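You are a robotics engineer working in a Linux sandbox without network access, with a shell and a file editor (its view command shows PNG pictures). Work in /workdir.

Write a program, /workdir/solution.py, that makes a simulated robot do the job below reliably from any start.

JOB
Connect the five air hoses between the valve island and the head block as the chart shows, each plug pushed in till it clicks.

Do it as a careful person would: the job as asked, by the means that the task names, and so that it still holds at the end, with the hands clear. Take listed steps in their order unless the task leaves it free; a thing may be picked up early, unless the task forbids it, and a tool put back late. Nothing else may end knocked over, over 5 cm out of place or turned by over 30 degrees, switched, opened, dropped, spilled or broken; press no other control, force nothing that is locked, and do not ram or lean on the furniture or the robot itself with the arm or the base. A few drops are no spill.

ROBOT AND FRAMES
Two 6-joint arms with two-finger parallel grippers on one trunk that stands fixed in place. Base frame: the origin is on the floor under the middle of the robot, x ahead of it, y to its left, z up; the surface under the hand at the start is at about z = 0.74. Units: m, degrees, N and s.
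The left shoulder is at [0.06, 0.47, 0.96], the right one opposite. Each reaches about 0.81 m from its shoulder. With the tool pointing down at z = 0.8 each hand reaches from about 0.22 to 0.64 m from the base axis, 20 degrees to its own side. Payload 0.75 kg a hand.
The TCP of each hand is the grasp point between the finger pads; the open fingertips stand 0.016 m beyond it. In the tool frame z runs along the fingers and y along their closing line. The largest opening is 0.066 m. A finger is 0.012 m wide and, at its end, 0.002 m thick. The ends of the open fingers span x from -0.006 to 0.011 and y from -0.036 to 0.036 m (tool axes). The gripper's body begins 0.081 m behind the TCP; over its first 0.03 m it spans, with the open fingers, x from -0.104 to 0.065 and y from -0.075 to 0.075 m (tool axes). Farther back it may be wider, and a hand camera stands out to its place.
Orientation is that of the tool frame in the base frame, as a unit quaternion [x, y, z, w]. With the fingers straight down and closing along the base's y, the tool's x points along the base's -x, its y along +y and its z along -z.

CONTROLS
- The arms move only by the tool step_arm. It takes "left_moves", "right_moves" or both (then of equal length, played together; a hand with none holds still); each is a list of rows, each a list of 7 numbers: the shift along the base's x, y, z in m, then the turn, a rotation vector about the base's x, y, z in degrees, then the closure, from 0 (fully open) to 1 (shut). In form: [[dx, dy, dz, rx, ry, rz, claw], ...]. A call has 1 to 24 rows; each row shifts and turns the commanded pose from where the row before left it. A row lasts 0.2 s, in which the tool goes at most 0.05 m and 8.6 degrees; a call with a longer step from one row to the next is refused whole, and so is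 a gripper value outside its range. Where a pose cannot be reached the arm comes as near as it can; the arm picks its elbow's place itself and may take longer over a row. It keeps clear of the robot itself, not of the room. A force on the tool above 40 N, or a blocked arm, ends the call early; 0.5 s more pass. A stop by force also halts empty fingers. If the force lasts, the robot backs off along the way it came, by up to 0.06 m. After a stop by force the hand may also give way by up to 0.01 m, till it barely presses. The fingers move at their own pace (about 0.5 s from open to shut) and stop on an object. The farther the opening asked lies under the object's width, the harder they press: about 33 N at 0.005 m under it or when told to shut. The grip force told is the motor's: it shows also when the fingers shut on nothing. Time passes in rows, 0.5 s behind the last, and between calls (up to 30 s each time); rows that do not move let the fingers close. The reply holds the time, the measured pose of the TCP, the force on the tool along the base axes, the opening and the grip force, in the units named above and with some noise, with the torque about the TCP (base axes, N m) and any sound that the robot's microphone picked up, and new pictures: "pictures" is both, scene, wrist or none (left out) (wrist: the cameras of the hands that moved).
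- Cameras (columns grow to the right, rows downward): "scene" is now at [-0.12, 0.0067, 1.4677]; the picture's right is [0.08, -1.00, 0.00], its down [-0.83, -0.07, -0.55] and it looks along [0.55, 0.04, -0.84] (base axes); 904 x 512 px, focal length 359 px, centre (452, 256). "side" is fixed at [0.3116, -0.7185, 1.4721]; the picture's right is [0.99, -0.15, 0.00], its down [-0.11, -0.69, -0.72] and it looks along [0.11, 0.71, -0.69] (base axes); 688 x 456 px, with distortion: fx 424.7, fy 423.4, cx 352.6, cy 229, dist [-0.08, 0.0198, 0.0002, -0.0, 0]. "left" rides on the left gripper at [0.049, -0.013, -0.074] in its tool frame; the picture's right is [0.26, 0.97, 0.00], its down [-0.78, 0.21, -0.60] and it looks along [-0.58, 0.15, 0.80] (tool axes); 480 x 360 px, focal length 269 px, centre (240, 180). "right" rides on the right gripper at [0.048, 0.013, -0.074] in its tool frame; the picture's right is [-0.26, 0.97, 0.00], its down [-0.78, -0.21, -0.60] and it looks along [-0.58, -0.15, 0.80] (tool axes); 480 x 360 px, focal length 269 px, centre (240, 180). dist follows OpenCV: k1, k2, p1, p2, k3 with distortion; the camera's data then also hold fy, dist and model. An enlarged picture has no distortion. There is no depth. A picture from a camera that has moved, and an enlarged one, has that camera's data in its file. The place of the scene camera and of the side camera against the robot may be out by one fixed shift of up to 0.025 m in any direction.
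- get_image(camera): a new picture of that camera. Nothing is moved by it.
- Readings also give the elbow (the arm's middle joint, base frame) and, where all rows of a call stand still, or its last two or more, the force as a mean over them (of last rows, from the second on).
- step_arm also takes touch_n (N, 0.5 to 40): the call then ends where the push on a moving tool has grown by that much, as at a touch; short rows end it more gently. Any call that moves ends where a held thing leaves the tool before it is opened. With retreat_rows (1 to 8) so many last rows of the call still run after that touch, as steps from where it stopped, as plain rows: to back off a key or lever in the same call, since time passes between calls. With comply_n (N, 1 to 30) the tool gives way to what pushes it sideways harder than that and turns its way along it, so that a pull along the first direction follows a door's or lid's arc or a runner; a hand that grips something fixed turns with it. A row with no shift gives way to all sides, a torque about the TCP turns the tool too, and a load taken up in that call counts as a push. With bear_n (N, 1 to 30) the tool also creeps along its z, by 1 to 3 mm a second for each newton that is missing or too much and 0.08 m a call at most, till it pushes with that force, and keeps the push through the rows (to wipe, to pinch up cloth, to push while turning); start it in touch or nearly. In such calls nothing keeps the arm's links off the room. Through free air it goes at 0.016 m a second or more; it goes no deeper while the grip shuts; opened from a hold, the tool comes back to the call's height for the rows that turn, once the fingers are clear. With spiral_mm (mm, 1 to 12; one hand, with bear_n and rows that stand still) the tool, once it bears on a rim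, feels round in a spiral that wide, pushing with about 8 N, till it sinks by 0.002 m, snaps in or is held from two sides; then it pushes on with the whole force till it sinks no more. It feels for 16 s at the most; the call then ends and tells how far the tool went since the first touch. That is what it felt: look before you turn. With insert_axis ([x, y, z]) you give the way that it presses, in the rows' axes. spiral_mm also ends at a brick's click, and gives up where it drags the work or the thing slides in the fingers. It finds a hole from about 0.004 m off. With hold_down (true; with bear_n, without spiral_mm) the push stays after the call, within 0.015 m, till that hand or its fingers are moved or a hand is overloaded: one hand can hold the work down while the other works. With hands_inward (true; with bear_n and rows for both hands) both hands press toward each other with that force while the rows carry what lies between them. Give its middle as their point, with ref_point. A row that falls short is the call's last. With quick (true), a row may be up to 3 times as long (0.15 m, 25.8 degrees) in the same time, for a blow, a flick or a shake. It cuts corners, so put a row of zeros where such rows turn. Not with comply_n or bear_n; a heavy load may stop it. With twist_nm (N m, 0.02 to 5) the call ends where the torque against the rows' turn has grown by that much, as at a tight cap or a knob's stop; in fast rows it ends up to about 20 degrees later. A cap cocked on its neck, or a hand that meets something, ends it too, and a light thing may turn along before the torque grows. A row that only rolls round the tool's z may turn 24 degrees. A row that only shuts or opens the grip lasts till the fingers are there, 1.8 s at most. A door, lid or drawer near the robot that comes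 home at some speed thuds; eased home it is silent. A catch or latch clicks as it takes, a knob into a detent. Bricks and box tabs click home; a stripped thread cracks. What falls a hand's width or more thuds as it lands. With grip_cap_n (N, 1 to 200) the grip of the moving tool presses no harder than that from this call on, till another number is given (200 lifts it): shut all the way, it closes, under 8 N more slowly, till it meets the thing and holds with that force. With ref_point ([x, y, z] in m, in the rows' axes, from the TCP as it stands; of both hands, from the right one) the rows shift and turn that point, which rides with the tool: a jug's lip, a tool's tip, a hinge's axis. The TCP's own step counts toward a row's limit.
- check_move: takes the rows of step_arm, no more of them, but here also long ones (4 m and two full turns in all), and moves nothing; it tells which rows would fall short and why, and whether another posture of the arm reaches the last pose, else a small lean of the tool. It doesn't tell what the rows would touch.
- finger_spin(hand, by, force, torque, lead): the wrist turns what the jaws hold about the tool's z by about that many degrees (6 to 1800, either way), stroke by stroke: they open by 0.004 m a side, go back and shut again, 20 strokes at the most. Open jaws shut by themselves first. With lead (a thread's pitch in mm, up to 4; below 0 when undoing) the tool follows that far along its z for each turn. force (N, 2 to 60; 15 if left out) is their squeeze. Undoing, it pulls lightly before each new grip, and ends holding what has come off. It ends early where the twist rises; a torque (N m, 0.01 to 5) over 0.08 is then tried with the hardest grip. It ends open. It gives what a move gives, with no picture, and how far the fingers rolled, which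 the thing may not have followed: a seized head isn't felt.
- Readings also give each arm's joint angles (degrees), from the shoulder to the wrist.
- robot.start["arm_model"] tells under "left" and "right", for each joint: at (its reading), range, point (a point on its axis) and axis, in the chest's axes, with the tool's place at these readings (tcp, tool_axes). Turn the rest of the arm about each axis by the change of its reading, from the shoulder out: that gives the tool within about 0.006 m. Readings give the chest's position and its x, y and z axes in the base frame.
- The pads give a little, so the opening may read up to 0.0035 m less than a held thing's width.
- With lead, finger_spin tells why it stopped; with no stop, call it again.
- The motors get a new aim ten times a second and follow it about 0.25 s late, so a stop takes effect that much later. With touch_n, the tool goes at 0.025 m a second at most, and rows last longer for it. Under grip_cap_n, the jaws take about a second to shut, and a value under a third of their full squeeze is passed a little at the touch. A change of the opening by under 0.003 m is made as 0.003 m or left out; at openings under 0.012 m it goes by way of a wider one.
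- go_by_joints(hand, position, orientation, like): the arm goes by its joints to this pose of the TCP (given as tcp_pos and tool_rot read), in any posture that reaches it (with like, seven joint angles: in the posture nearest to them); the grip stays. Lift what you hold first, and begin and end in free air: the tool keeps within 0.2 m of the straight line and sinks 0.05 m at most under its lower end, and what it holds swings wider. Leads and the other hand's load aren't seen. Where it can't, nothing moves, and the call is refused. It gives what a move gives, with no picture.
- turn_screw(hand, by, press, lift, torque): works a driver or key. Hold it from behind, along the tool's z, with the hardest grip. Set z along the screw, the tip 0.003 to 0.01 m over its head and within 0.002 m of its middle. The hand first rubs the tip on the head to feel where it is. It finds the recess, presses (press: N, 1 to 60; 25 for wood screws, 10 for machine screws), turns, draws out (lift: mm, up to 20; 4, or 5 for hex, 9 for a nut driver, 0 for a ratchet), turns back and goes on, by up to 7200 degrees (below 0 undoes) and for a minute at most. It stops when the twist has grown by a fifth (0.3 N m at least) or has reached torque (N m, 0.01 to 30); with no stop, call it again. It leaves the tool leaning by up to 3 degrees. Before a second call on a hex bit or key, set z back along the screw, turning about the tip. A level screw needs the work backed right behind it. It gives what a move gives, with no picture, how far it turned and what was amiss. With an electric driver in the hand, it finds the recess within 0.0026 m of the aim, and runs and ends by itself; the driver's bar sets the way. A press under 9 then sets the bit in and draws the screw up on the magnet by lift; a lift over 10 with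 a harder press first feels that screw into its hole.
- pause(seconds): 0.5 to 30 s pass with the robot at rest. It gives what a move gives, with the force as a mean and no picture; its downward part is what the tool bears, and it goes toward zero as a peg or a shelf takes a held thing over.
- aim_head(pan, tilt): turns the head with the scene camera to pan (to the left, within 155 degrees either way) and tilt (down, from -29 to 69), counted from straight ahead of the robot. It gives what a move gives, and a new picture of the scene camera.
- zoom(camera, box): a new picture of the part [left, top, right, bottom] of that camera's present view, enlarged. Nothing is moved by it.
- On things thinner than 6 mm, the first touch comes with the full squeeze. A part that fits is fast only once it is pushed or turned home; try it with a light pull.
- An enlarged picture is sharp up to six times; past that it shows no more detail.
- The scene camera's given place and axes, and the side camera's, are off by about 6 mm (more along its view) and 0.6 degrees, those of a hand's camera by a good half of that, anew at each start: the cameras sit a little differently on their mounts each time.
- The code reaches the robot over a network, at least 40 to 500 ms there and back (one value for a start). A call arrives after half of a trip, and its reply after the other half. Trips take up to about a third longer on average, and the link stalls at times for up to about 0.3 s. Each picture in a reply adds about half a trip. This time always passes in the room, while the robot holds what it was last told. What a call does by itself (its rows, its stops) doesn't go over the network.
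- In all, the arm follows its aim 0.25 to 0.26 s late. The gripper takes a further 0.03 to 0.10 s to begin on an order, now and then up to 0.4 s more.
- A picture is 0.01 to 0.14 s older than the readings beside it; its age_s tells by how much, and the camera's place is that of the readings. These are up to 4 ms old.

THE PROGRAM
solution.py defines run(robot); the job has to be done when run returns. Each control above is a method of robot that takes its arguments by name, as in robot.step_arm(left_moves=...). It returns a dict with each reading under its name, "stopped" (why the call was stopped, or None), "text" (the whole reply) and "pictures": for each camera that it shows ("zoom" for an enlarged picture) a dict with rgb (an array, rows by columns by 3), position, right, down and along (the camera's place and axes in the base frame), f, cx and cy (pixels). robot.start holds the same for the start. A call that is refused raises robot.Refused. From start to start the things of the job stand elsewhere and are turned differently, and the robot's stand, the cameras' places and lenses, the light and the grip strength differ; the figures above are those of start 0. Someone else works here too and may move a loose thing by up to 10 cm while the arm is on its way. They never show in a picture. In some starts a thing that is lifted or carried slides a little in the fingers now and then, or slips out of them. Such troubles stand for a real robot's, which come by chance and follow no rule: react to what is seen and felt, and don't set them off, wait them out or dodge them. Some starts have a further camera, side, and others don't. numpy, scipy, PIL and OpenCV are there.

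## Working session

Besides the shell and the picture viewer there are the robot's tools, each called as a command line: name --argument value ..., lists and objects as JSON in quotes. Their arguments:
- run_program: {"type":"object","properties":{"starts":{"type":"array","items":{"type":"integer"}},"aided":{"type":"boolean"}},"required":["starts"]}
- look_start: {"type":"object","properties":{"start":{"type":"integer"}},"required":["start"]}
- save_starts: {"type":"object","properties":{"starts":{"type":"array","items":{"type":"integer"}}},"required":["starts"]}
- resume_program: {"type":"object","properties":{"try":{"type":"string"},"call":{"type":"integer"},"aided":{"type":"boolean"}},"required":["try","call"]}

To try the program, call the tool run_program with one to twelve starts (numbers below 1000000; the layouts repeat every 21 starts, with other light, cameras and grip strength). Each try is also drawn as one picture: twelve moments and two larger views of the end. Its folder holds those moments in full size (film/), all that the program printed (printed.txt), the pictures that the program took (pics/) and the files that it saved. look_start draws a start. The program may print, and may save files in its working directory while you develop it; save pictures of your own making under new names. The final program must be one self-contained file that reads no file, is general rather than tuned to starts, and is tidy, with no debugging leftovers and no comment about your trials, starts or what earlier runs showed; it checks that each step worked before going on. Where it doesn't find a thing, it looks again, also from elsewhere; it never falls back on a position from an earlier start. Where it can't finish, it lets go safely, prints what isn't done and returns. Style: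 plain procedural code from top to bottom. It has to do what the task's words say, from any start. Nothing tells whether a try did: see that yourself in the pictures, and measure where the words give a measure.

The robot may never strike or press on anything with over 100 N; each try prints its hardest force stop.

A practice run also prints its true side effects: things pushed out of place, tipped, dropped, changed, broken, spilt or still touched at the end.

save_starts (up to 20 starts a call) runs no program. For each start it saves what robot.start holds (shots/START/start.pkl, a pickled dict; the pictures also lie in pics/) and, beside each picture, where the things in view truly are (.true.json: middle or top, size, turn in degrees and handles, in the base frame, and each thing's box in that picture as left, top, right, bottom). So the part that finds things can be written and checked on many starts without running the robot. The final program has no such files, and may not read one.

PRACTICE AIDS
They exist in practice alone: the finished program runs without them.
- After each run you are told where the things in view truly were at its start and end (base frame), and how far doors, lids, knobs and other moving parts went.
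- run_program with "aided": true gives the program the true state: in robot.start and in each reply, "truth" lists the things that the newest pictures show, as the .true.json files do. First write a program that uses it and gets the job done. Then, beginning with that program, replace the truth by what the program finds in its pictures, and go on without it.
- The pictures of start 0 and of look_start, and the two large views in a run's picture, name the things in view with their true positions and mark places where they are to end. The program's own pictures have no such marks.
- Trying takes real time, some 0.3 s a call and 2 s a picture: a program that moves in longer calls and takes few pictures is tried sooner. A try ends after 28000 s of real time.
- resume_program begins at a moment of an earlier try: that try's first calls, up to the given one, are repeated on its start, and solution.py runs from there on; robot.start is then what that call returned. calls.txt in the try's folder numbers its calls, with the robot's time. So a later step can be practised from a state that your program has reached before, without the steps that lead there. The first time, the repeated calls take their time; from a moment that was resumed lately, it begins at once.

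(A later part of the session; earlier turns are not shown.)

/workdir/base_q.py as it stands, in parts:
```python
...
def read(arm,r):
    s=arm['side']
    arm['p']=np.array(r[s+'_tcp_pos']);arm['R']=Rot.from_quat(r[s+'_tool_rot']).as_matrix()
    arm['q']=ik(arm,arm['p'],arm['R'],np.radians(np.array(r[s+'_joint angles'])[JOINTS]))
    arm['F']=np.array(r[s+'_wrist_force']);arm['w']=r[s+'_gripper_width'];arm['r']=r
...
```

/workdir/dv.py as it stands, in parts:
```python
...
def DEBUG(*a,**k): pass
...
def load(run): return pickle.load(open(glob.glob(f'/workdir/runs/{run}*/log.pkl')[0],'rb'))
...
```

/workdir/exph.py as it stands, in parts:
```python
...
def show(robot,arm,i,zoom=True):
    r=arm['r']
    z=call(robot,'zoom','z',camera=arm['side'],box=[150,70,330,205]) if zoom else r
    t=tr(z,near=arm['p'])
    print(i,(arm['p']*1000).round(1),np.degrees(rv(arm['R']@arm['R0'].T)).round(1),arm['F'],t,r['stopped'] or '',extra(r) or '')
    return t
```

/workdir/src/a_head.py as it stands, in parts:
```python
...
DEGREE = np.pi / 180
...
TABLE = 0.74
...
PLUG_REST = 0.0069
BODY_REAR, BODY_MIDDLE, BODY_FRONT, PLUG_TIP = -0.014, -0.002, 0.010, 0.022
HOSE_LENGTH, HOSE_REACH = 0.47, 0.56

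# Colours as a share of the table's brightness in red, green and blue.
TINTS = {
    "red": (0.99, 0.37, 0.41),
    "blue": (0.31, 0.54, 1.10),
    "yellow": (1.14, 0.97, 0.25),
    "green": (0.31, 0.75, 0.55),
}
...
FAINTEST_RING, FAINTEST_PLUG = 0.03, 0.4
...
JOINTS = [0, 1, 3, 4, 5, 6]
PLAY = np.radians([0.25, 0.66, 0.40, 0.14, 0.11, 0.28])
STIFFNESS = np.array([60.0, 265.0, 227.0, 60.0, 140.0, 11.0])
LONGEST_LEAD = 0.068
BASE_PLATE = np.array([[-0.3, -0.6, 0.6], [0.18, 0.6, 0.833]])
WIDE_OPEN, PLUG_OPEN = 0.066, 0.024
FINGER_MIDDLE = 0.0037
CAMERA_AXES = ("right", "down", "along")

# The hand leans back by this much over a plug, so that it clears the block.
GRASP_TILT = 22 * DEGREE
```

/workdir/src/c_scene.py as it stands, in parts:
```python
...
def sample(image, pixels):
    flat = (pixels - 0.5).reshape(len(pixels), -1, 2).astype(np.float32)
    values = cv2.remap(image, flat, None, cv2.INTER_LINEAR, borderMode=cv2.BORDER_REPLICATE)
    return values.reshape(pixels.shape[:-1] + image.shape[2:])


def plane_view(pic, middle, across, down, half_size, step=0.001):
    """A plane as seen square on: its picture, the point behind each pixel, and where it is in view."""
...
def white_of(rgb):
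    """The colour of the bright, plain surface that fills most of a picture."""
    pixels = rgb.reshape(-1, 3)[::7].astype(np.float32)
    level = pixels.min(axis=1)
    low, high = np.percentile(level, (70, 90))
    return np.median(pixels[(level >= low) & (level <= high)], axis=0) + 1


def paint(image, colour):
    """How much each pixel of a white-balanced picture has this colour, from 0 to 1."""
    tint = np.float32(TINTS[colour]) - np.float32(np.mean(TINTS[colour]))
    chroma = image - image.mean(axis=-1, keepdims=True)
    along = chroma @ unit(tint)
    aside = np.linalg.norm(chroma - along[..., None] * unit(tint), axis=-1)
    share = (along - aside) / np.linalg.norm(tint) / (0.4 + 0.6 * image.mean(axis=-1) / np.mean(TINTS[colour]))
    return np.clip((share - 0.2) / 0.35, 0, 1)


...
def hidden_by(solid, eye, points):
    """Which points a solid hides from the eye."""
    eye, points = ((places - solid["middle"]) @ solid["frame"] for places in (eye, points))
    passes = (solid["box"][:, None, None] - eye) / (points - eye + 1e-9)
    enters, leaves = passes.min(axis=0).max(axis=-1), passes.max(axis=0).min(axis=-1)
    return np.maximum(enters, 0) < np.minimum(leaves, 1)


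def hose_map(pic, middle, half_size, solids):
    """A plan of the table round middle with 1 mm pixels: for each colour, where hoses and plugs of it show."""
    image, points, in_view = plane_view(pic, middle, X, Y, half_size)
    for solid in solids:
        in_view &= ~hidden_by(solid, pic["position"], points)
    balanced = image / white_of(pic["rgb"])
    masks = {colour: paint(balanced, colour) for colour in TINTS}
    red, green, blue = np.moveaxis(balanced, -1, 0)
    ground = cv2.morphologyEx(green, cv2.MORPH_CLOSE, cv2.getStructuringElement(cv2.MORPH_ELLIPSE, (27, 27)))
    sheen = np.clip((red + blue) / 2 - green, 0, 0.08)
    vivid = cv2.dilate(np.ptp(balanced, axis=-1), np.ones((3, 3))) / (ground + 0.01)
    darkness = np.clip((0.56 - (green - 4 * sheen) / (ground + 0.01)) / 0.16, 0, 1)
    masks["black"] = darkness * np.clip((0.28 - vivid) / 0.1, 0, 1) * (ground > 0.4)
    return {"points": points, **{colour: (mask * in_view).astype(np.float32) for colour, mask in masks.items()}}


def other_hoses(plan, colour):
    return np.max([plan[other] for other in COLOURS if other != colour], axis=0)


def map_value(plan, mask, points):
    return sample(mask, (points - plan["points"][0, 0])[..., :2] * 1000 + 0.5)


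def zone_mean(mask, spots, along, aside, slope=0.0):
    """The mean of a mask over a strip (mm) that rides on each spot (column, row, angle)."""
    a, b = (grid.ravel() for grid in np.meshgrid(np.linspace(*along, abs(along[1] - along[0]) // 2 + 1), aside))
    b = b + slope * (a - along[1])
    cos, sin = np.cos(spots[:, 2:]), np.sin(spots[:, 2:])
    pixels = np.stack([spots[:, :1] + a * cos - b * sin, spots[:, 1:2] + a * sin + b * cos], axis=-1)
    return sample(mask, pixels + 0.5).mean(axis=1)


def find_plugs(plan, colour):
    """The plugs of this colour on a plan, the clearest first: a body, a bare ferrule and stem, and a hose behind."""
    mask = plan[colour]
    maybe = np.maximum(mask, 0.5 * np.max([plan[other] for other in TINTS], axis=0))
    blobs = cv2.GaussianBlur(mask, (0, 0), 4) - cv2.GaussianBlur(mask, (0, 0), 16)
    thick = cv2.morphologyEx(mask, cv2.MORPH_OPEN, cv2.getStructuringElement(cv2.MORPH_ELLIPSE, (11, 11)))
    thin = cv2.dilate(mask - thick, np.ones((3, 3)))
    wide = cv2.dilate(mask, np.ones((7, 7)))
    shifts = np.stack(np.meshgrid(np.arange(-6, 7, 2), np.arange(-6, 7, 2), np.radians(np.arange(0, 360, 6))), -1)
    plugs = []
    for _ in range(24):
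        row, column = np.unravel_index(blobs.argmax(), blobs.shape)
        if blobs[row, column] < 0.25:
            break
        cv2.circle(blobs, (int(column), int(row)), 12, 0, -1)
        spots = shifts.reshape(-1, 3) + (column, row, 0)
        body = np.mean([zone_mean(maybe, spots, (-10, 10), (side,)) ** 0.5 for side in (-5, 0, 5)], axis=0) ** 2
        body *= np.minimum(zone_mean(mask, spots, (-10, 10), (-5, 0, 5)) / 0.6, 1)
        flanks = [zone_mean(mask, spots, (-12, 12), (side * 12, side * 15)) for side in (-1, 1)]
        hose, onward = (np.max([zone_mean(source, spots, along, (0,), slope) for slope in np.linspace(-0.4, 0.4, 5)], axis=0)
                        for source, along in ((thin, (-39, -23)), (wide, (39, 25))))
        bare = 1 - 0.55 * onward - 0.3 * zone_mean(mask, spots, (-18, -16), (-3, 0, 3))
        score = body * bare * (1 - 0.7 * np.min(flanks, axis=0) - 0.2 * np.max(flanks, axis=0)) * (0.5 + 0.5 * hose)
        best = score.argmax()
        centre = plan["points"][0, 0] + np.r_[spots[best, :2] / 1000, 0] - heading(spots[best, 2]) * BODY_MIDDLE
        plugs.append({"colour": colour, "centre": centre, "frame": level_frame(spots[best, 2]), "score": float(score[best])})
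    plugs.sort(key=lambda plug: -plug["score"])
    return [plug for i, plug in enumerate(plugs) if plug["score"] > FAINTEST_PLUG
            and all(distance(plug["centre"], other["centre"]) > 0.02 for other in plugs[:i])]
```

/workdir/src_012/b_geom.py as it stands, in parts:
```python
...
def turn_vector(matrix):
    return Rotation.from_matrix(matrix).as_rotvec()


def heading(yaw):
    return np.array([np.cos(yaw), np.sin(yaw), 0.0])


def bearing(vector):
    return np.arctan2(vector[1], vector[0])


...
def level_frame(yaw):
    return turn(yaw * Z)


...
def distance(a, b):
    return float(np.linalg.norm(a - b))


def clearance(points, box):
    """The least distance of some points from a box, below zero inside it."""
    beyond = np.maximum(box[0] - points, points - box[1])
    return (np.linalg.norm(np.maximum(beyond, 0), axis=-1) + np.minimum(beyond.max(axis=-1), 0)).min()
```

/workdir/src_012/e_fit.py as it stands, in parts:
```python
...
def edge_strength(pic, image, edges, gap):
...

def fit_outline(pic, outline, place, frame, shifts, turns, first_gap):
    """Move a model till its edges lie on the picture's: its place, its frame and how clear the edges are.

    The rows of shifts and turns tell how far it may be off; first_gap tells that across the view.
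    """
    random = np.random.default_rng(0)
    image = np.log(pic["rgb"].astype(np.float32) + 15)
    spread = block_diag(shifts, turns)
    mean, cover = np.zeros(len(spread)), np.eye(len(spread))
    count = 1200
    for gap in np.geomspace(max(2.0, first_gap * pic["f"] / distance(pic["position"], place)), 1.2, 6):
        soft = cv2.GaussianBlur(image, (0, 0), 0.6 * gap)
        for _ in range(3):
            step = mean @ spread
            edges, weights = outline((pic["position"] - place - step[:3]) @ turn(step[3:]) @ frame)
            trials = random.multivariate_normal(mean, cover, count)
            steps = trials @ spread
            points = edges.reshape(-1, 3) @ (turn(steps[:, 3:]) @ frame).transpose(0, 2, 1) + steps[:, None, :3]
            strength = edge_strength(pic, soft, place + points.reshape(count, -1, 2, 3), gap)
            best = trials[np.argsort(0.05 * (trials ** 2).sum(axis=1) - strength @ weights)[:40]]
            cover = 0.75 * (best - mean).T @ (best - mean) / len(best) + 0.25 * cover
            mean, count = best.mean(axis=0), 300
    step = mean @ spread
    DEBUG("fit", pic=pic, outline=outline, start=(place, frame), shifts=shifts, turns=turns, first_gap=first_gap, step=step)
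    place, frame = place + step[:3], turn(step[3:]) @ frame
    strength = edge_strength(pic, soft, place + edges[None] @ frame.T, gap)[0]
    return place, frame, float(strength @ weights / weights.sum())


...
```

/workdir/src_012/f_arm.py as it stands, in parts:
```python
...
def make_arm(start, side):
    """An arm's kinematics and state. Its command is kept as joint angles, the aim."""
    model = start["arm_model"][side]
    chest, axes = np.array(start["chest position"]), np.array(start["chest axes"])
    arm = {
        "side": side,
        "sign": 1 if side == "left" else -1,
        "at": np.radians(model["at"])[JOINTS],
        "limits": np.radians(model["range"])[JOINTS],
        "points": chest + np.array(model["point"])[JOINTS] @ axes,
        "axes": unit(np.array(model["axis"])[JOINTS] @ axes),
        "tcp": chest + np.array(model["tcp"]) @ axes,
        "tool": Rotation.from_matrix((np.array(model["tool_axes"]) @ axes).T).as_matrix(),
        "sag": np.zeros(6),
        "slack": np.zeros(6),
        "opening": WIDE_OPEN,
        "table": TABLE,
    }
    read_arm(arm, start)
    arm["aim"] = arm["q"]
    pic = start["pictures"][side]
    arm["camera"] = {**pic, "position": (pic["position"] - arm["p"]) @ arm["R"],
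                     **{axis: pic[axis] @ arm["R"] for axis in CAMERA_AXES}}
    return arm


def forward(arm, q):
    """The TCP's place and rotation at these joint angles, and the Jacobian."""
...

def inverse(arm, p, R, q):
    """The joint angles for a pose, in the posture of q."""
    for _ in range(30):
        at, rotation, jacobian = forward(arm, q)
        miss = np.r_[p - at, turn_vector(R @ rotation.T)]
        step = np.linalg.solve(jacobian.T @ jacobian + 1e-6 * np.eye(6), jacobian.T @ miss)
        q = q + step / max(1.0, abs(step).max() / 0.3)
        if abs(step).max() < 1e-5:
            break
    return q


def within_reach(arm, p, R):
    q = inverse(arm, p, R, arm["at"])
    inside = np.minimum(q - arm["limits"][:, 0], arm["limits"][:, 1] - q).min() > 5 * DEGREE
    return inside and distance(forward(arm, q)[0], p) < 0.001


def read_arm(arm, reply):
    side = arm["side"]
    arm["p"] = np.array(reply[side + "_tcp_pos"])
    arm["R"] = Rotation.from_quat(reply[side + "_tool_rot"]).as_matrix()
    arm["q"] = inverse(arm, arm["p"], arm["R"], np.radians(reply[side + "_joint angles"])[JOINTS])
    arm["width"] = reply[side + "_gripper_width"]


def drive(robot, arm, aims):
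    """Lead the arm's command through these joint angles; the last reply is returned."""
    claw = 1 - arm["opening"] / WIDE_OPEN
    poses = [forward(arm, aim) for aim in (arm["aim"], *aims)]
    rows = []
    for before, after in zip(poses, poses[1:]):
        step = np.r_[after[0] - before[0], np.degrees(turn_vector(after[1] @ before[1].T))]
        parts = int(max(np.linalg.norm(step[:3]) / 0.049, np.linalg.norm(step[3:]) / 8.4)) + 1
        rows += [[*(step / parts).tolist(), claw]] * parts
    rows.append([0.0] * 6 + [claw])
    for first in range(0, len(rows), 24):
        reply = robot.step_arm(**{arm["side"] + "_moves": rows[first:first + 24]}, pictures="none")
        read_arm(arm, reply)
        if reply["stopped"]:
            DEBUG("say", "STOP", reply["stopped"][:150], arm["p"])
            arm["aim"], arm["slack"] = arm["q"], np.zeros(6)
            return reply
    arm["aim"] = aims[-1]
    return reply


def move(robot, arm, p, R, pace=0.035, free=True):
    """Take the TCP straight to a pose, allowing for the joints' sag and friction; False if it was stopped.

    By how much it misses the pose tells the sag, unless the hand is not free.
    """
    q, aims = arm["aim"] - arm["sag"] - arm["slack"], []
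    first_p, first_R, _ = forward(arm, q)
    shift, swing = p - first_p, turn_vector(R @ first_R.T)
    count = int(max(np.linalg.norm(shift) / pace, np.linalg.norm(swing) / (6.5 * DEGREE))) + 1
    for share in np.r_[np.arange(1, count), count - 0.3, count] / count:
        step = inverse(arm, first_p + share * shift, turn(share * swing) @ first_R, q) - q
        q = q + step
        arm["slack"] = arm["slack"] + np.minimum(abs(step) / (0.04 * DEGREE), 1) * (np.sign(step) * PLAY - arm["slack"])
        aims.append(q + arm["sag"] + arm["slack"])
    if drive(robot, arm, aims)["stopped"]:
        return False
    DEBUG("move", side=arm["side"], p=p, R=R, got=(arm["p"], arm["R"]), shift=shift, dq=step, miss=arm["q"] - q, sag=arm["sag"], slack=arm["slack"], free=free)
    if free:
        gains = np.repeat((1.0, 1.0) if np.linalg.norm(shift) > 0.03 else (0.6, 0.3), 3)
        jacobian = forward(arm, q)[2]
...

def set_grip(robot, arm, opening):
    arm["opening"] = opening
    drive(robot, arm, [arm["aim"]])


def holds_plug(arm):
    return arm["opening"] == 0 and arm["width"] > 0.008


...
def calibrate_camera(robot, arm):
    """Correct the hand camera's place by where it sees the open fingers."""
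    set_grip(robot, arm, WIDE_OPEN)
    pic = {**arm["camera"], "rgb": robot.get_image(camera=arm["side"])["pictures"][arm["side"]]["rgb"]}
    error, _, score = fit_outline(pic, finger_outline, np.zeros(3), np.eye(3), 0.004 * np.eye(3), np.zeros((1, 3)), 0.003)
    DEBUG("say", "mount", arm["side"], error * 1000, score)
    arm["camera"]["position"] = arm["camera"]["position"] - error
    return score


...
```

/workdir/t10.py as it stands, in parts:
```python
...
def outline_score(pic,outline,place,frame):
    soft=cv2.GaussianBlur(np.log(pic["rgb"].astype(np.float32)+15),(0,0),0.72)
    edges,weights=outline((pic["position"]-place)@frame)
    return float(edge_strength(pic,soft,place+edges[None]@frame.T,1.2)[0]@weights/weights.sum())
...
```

View /workdir/view/a.png

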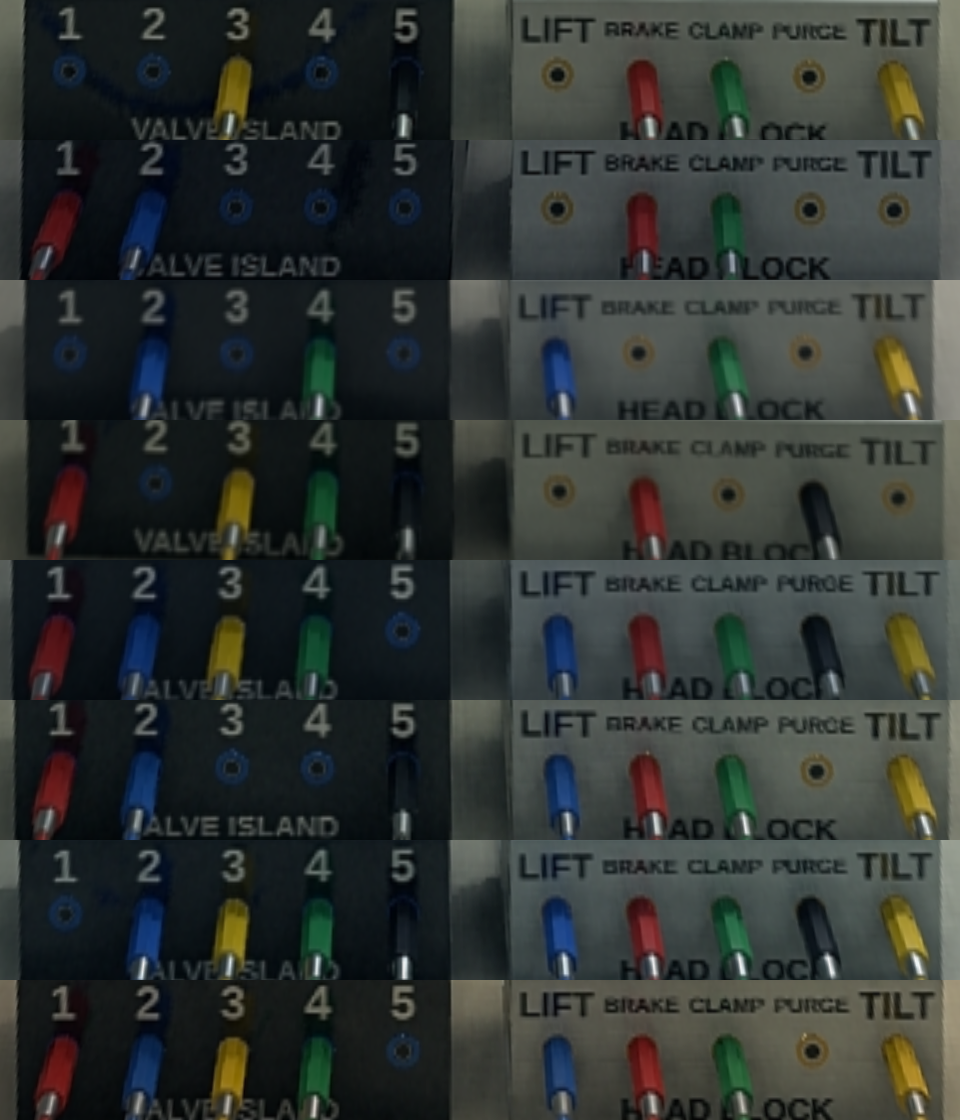

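```bash
cd /workdir && export OMP_NUM_THREADS=1 && cat > t14.py <<'EOF'
from dv import *
D={'left':[],'right':[]};S=[]
for r in range(42,50):
    L,E=load('013_start%d'%r); site=[ev for ev in E if ev['kind']=='site'][0]['site']
    tab={'left':site['blocks']['valve']['middle'][2]-.04,'right':site['blocks']['head']['middle'][2]-.04}
    wild={side:min([ev['n'] for ev in E if ev['kind']=='move' and ev['side']==side and abs(ev['sag']).max()>.08]+[9999]) for side in tab}
    S+=[np.degrees(ev['sag']) for ev in E if ev['kind']=='move' and ev['n']<wild[ev['side']]-3]
    out={s:[] for s in tab}
    for ev in E:
        if ev['kind']=='fit' and ev['name']=='plug_outline' and ev['first_gap']==.0025:
            side=L[ev['n']]['call'][1]['camera']
            if ev['n']<wild[side]: out[side].append((ev['end'][0][2]-PLUG_REST-tab[side])*1000)
    print(r,*[(round(tab[s],4),np.round(out[s]).astype(int)) for s in tab])
print(np.percentile(S,(0.1,1,50,99,99.9),axis=0))
EOF
python3 t14.py
```

```text
42 (np.float64(0.7404), array([0])) (np.float64(0.7406), array([-1, -2, -2, -1, -1, -1]))
43 (np.float64(0.7387), array([ 2,  0,  1, -2, -1, -1,  3, -1,  1, -2, -1, -1, -1])) (np.float64(0.7402), array([], dtype=int64))
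44 (np.float64(0.7402), array([-2, -2, -3, -1])) (np.float64(0.7408), array([ 0, -3,  0, -1, -1, -1,  0, -1]))
45 (np.float64(0.7403), array([-2, -3])) (np.float64(0.7373), array([2]))
46 (np.float64(0.7408), array([ 1,  1,  1, -1])) (np.float64(0.7408), array([-1,  0, -2, -1, -3]))
47 (np.float64(0.7403), array([0])) (np.float64(0.7402), array([ 0, -1, -1, -1, -1, -1, -1]))
48 (np.float64(0.7413), array([ -4,  -3,  -2,  -2,  -4,   0, -10,   0])) (np.float64(0.7397), array([1, 1, 1, 1, 2]))
49 (np.float64(0.7408), array([-5, -3, -4, -5])) (np.float64(0.7402), array([-3, -3, -4, -3, -3]))
[[-1.026 -1.788 -4.361 -1.798 -3.654 -1.56 ]
 [-0.908 -1.39  -3.575 -1.373 -2.857 -1.394]
 [-0.076  0.099 -0.79   0.165  0.075 -0.243]
 [ 0.861  0.983  2.046  1.428  1.933  1.33 ]
 [ 1.095  1.326  2.966  1.666  2.483  1.817]]
```

```bash
cd /workdir && cp -r src src_013b && python3 - <<'EOF'
s=open('src/a_head.py').read()
s=s.replace("HOSE_LENGTH, HOSE_REACH = 0.47, 0.56\n","""HOSE_LENGTH, HOSE_REACH = 0.47, 0.56
PLUG_WIDTHS = (0.008, 0.014)
""")
s=s.replace("LONGEST_LEAD = 0.068\nBASE_PLATE = np.array([[-0.3, -0.6, 0.6], [0.18, 0.6, 0.833]])\n",
"""MOST_SAG = np.radians([2.0, 3.0, 5.5, 3.0, 5.0, 3.0])
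STRAIGHTEST_ELBOW = 24 * DEGREE
LONGEST_LEAD = 0.068
BASE_PLATE = {"middle": np.zeros(3), "frame": np.eye(3), "box": np.array([[-0.3, -0.6, 0.6], [0.18, 0.6, 0.833]]),
              "margin": 0.010}
""")
s=s.replace('CAMERA_AXES = ("right", "down", "along")\n','''CAMERA_AXES = ("right", "down", "along")

# The gripper's outline as it stands open round a plug: z, least and greatest x, and greatest y in the tool's frame.
GRIPPER_LEVELS = np.array([(0.016, -0.001, 0.009, 0.015), (0.004, -0.0045, 0.012, 0.0185), (-0.008, -0.008, 0.015, 0.022),
                           (-0.018, -0.011, 0.020, 0.028), (-0.027, -0.014, 0.025, 0.033), (-0.045, -0.020, 0.035, 0.045),
                           (-0.081, -0.035, 0.035, 0.075), (-0.11, -0.035, 0.035, 0.075)])
''')
open('src/a_head.py','w').write(s)

s=open('src/b_geom.py').read()
old=s[s.index("def clearance(points, box):"):]
s=s.replace(old,'''def clearance(points, solid):
    """The least distance of some points from a solid, less its margin; below zero inside it."""
    local = (points - solid["middle"]) @ solid["frame"]
    beyond = np.maximum(solid["box"][0] - local, local - solid["box"][1])
    return (np.linalg.norm(np.maximum(beyond, 0), axis=-1) + np.minimum(beyond.max(axis=-1), 0)).min() - solid["margin"]
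''')
s+='''

def ramp(value, zero, one):
    return np.clip((value - zero) / (one - zero), 0, 1)
'''
open('src/b_geom.py','w').write(s)

s=open('src/c_scene.py').read()
s=s.replace("return np.clip((share - 0.2) / 0.35, 0, 1)","return ramp(share, 0.2, 0.55)")
old=s[s.index("def hose_map(pic"):s.index("def other_hoses(")]
s=s.replace(old,'''def disc(size):
    return cv2.getStructuringElement(cv2.MORPH_ELLIPSE, (size, size))


def black_paint(image):
    """How much each pixel of a white-balanced plan is black plastic, which is darker than a shadow or shines violet."""
    red, green, blue = np.moveaxis(image, -1, 0)
    ground = cv2.morphologyEx(green, cv2.MORPH_CLOSE, disc(27)) + 0.01
    sheen = np.clip((red + blue) / 2 - green, 0, 0.08)
    vivid = cv2.dilate(np.ptp(image, axis=-1), np.ones((3, 3)))
    return ramp((green - 4 * sheen) / ground, 0.56, 0.4) * ramp(vivid / ground, 0.28, 0.18) * (ground > 0.4)


def hose_map(pic, middle, half_size, solids):
    """A plan of the table round middle with 1 mm pixels: for each colour, where hoses and plugs of it show."""
    image, points, in_view = plane_view(pic, middle, X, Y, half_size)
    for solid in solids:
        in_view &= ~hidden_by(solid, pic["position"], points)
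    balanced = image / white_of(pic["rgb"])
    masks = {"black": black_paint(balanced), **{colour: paint(balanced, colour) for colour in TINTS}}
    return {"points": points, **{colour: (mask * in_view).astype(np.float32) for colour, mask in masks.items()}}


''')
old=s[s.index("def map_value(plan"):]
s=s.replace(old,'''def zone_mean(mask, spots, along, aside, slope=0.0):
    """The mean of a mask over a strip (mm) that rides on each spot (column, row, angle)."""
    a, b = (grid.ravel() for grid in np.meshgrid(np.linspace(*along, abs(along[1] - along[0]) // 2 + 1), aside))
    b = b + slope * (a - along[1])
    cos, sin = np.cos(spots[:, 2:]), np.sin(spots[:, 2:])
    pixels = np.stack([spots[:, :1] + a * cos - b * sin, spots[:, 1:2] + a * sin + b * cos], axis=-1)
    return sample(mask, pixels + 0.5).mean(axis=1)


def clutter_at(plan, plug, half_width):
    """The share that other hoses cover of a strip so many mm to each side of a plug's body."""
    spot = np.r_[1000 * (plug["centre"] - plan["points"][0, 0])[:2], bearing(plug["frame"][:, 0])]
    aside = np.arange(-half_width, half_width + 1)
    return float(zone_mean(other_hoses(plan, plug["colour"]), spot[None], (-11, 9), aside)[0])


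def plug_likeness(masks, spots):
    """How like a plug each spot is: a body of the right size, a bare ferrule, a hose behind it and none ahead."""
    own, maybe, thin, wide = masks
    body = np.mean([zone_mean(maybe, spots, (-10, 10), (side,)) ** 0.5 for side in (-5, 0, 5)], axis=0) ** 2
    body *= np.minimum(zone_mean(own, spots, (-10, 10), (-5, 0, 5)) / 0.6, 1)
    flanks = [zone_mean(own, spots, (-12, 12), (side * 12, side * 15)) for side in (-1, 1)]
    slopes = np.linspace(-0.4, 0.4, 5)
    behind = np.max([zone_mean(thin, spots, (-39, -23), (0,), slope) for slope in slopes], axis=0)
    ahead = np.max([zone_mean(wide, spots, (39, 25), (0,), slope) for slope in slopes], axis=0)
    bare = 1 - 0.55 * ahead - 0.3 * zone_mean(own, spots, (-18, -16), (-3, 0, 3))
    return body * bare * (1 - 0.7 * np.min(flanks, axis=0) - 0.2 * np.max(flanks, axis=0)) * (0.5 + 0.5 * behind)


def find_plugs(plan, colour):
    """The plugs of this colour on a plan, the clearest first."""
    own = plan[colour]
    maybe = np.maximum(own, 0.5 * np.max([plan[other] for other in TINTS], axis=0))
    thin = cv2.dilate(own - cv2.morphologyEx(own, cv2.MORPH_OPEN, disc(11)), np.ones((3, 3)))
    masks = own, maybe, thin, cv2.dilate(own, np.ones((7, 7)))
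    blobs = cv2.GaussianBlur(own, (0, 0), 4) - cv2.GaussianBlur(own, (0, 0), 16)
    shifts = np.stack(np.meshgrid(np.arange(-6, 7, 2), np.arange(-6, 7, 2), np.radians(np.arange(0, 360, 6))), -1)
    plugs = []
    while blobs.max() > 0.25 and len(plugs) < 24:
        row, column = np.unravel_index(blobs.argmax(), blobs.shape)
        cv2.circle(blobs, (int(column), int(row)), 12, 0, -1)
        spots = shifts.reshape(-1, 3) + (column, row, 0)
        scores = plug_likeness(masks, spots)
        best = spots[scores.argmax()]
        centre = plan["points"][0, 0] + np.r_[best[:2] / 1000, 0] - heading(best[2]) * BODY_MIDDLE
        plugs.append({"colour": colour, "centre": centre, "frame": level_frame(best[2]), "score": float(scores.max())})
    plugs.sort(key=lambda plug: -plug["score"])
    return [plug for i, plug in enumerate(plugs) if plug["score"] > FAINTEST_PLUG
            and all(distance(plug["centre"], other["centre"]) > 0.02 for other in plugs[:i])]


def find_holds(plan, colour):
    """Places on a plan where this hose lies alone, each given like a plug that lies along it."""
    own = plan[colour]
    _, parts, stats, _ = cv2.connectedComponentsWithStats((own > 0.5).astype(np.uint8))
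    length = np.hypot(stats[:, cv2.CC_STAT_WIDTH], stats[:, cv2.CC_STAT_HEIGHT])
    slender = (length > 40) & (stats[:, cv2.CC_STAT_AREA] < 9 * length)
    alone = cv2.GaussianBlur(other_hoses(plan, colour), (0, 0), 7) < 0.02
    middle = cv2.GaussianBlur(own, (0, 0), 1.5)
    ridge = (middle > 0.6) & (middle > cv2.dilate(middle, np.ones((3, 3))) - 0.05)
    holds = []
    for row, column in np.argwhere(slender[parts] & alone & ridge):
        centre = plan["points"][row, column]
        if all(distance(centre, hold["centre"]) > 0.008 for hold in holds):
            moments = cv2.moments(cv2.getRectSubPix(own, (19, 19), (float(column), float(row))) * disc(19))
            yaw = np.arctan2(2 * moments["mu11"], moments["mu20"] - moments["mu02"]) / 2
            holds.append({"colour": colour, "centre": centre, "frame": level_frame(yaw)})
    return holds
''')
open('src/c_scene.py','w').write(s)

s=open('src/e_fit.py').read()
s=s.replace('''def fit_outline(pic,''','''def outline_score(pic, outline, place, frame):
    """How clear a model's edges are in a picture."""
    image = cv2.GaussianBlur(np.log(pic["rgb"].astype(np.float32) + 15), (0, 0), 0.72)
    edges, weights = outline((pic["position"] - place) @ frame)
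    return float(edge_strength(pic, image, place + edges[None] @ frame.T, 1.2)[0] @ weights / weights.sum())


def fit_outline(pic,''')
s=s.replace('''    strength = edge_strength(pic, soft, place + edges[None] @ frame.T, gap)[0]
    return place, frame, float(strength @ weights / weights.sum())
''','''    return place, frame, outline_score(pic, outline, place, frame)
''')
s=s.replace('''    DEBUG("fit", pic=pic, outline=outline, start=(place, frame), shifts=shifts, turns=turns, first_gap=first_gap, step=step)
''','')
open('src/e_fit.py','w').write(s)

s=open('src/f_arm.py').read()
s=s.replace('''        "table": TABLE,
    }
''','''        "table": TABLE,
        "clicked": False,
    }
    arm["limits"][2, 0] = STRAIGHTEST_ELBOW
''')
old=s[s.index("def inverse(arm"):s.index("def read_arm(")]
s=s.replace(old,'''def inverse(arm, p, R, q):
    """The joint angles that come nearest to a pose, in the posture of q."""
    for _ in range(30):
        at, rotation, jacobian = forward(arm, q)
        miss = np.r_[p - at, turn_vector(R @ rotation.T)]
        step = np.linalg.solve(jacobian.T @ jacobian + 1e-6 * np.eye(6), jacobian.T @ miss)
        q = np.clip(q + step / max(1.0, abs(step).max() / 0.3), *arm["limits"].T)
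        if abs(step).max() < 1e-5:
            break
    return q


def joint_reserve(arm, p, R):
    """By what angle the joints stay off their limits at a pose; the elbow needs more than the others."""
    q = inverse(arm, p, R, arm["at"])
    at, rotation, _ = forward(arm, q)
    if distance(at, p) > 0.001 or distance(rotation, R) > 0.01:
        return -1.0
    return (np.minimum(q - arm["limits"][:, 0], arm["limits"][:, 1] - q) / (1, 1, 3, 1, 1, 1)).min()


def within_reach(arm, p, R):
    return joint_reserve(arm, p, R) > 6 * DEGREE


''')
s=s.replace('''    arm["q"] = inverse(arm, arm["p"], arm["R"], np.radians(reply[side + "_joint angles"])[JOINTS])
''','''    arm["q"] = inverse(arm, arm["p"], arm["R"], np.radians(reply[side + "_joint angles"])[JOINTS])
    arm["clicked"] |= any(sound in reply.get("text", "") for sound in ("snap", "click"))
''')
old=s[s.index("def drive(robot"):s.index("def set_grip(")]
s=s.replace(old,'''def drive(robot, arm, aims):
    """Lead the arm's command through these joint angles; False if it was stopped."""
    claw = 1 - arm["opening"] / WIDE_OPEN
    poses = [forward(arm, aim) for aim in (arm["aim"], *aims)]
    rows = []
    for before, after in zip(poses, poses[1:]):
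        step = np.r_[after[0] - before[0], np.degrees(turn_vector(after[1] @ before[1].T))]
        parts = int(max(np.linalg.norm(step[:3]) / 0.049, np.linalg.norm(step[3:]) / 8.4)) + 1
        rows += [[*(step / parts).tolist(), claw]] * parts
    rows.append([0.0] * 6 + [claw])
    for first in range(0, len(rows), 24):
        reply = robot.step_arm(**{arm["side"] + "_moves": rows[first:first + 24]}, pictures="none")
        read_arm(arm, reply)
        if reply["stopped"]:
            DEBUG("say", "STOP", reply["stopped"][:150], arm["p"])
            arm["aim"], arm["slack"] = arm["q"], np.zeros(6)
            return False
    arm["aim"] = aims[-1]
    return True


def move(robot, arm, p, R, pace=0.035, free=True):
    """Take the TCP straight to a pose, allowing for the joints' sag and friction; False if it didn't get there.

    By how much it misses the pose tells the sag, unless the hand is not free.
    """
    if joint_reserve(arm, p, R) < 0:
        DEBUG("say", "FAR", arm["side"], p, np.degrees(bearing(-R[:, 0])))
        return False
    first = arm["aim"] - arm["sag"] - arm["slack"]
    last = inverse(arm, p, R, arm["at"])
    first_p, first_R, _ = forward(arm, first)
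    swing = np.linalg.norm(turn_vector(R @ first_R.T))
    count = int(max(distance(p, first_p) / pace, swing / (6.5 * DEGREE), abs(last - first).max() / (12 * DEGREE))) + 1
    q, aims = first, []
    for share in np.r_[np.arange(1, count), count - 0.3, count] / count:
        between = first + share * (last - first)
        step = inverse(arm, first_p + share * (p - first_p), forward(arm, between)[1], between) - q
        q = q + step
        arm["slack"] = arm["slack"] + ramp(abs(step), 0, 0.04 * DEGREE) * (np.sign(step) * PLAY - arm["slack"])
        aims.append(np.clip(q + arm["sag"] + arm["slack"], *arm["limits"].T))
    if not drive(robot, arm, aims):
        return False
    DEBUG("move", side=arm["side"], p=p, R=R, got=(arm["p"], arm["R"]), shift=p - first_p, miss=arm["q"] - q, sag=arm["sag"], free=free)
    if free:
        gains = np.repeat((1.0, 1.0) if distance(p, first_p) > 0.03 else (0.6, 0.3), 3)
        jacobian = forward(arm, q)[2]
        change = np.linalg.lstsq(jacobian, gains * (jacobian @ (q - arm["q"])), rcond=0.01)[0]
        arm["sag"] = np.clip(arm["sag"] + change, -MOST_SAG, MOST_SAG)
    return True


''')
s=s.replace('''return arm["opening"] == 0 and arm["width"] > 0.008''','''return arm["opening"] == 0 and arm["width"] > PLUG_WIDTHS[0]''')
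s=s.replace('''    DEBUG("say", "mount", arm["side"], error * 1000, score)
    arm["camera"]["position"] = arm["camera"]["position"] - error
    return score
''','''    DEBUG("say", "mount", arm["side"], error * 1000, score)
    arm["camera"]["position"] = arm["camera"]["position"] - error
''')
open('src/f_arm.py','w').write(s)
EOF
grep -h mount runs/013_*/trace.txt | head -20; python3 - <<'EOF'
import pickle
st=pickle.load(open('/workdir/shots/0/start.pkl','rb'));print(st['text'][:1500])
EOF
grep -h STOP runs/013*/trace.txt | cut -c1-220 | sort -k4 | awk '{$1="";$2="";print}' | cut -c1-140 | uniq -c | sort -rn | head
```

```text
   2    1.4 mount left [2.777 3.65  0.329] 2.2387585490942
   5    7.0 mount right [-2.59   1.136  2.704] 2.474982313811779
   2    1.1 mount left [-8.669 -0.92   4.943] 1.7333436608314514
   5    4.8 mount right [-1.117  2.707 -0.569] 2.2093872725963593
   2    1.2 mount left [-2.791 -0.601 -2.377] 2.2955548390746117
   5    5.5 mount right [-3.326  0.973 -1.944] 2.4619934633374214
   2    1.6 mount left [-5.532  2.534  4.798] 2.16474137455225
   5    7.6 mount right [ 0.685 -2.083 -4.514] 2.19816405326128
   2    1.2 mount left [-1.169 -1.407  2.518] 2.3802512735128403
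   5    6.3 mount right [ 1.33   3.817 -8.863] 2.150695014744997
   2    1.2 mount left [-1.838 -1.345  1.998] 2.5397984832525253
   5    5.8 mount right [ 0.225 -1.627  0.447] 2.3497547395527363
   2    1.1 mount left [ 1.173  1.222 -1.041] 2.1334827169775963
   5    5.8 mount right [-0.711 -1.404 -2.467] 2.5199453085660934
   2    1.3 mount left [-7.801  1.425 -0.663] 2.0189668349921703
   5    6.5 mount right [-1.068 -1.575  6.786] 2.443164899945259
t: 0.0
left_tcp_pos: [0.3276, 0.1329, 0.9925]
left_tool_rot: [0.003, 1.0, 0.008, -0.006]
left_wrist_force: [-0.3, 0.2, 0.0]
left_torque: [0.01, 0.01, 0.03]
left_gripper_width: 0.066
left_gripper_force: 0.1
left_joint angles: [51.6, 15.4, 0.0, 82.5, 0.0, 83.2, 51.2]
left_elbow: [0.1449, 0.3629, 1.233]
right_tcp_pos: [0.2718, -0.0981, 1.0746]
right_tool_rot: [-0.002, 1.0, -0.009, -0.004]
right_wrist_force: [0.5, -0.1, 0.2]
right_torque: [-0.04, 0.01, 0.01]
right_gripper_width: 0.066
right_gripper_force: 0.0
right_joint angles: [60.3, 14.9, 0.0, 67.6, 0.0, 98.7, 60.1]
right_elbow: [0.1269, -0.353, 1.235]
chest position: [0.0001, 0.0001, 0.9599]
chest axes: [[1.0, 0.0004, 0.0], [-0.0004, 1.0, 0.0], [0.0, 0.0, 1.0]]
head pan, tilt: [4.4, 56.7]
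      4   STOP stopped in row 3 (left hand): the force on the tool passed its limit at 40 N (the readings are from after the stop); the commanded po
      1   STOP stopped in row 6 (right hand): the force on the tool passed its limit at 69 N (the readings are from after the stop); the commanded p
      1   STOP stopped in row 6 (right hand): the force on the tool passed its limit at 49 N (the readings are from after the stop); the commanded p
      1   STOP stopped in row 3 (right hand): the force on the tool passed its limit at 40 N (the readings are from after the stop); the commanded p
      1   STOP stopped in row 3 (left hand): the force on the tool passed its limit at 44 N (the readings are from after the stop); the commanded po
      1   STOP stopped in row 3 (left hand): the force on the tool passed its limit at 43 N (the readings are from after the stop); the commanded po
      1   STOP stopped in row 17 (right hand): the force on the tool passed its limit at 40 N (the readings are from after the stop); the commanded 
```

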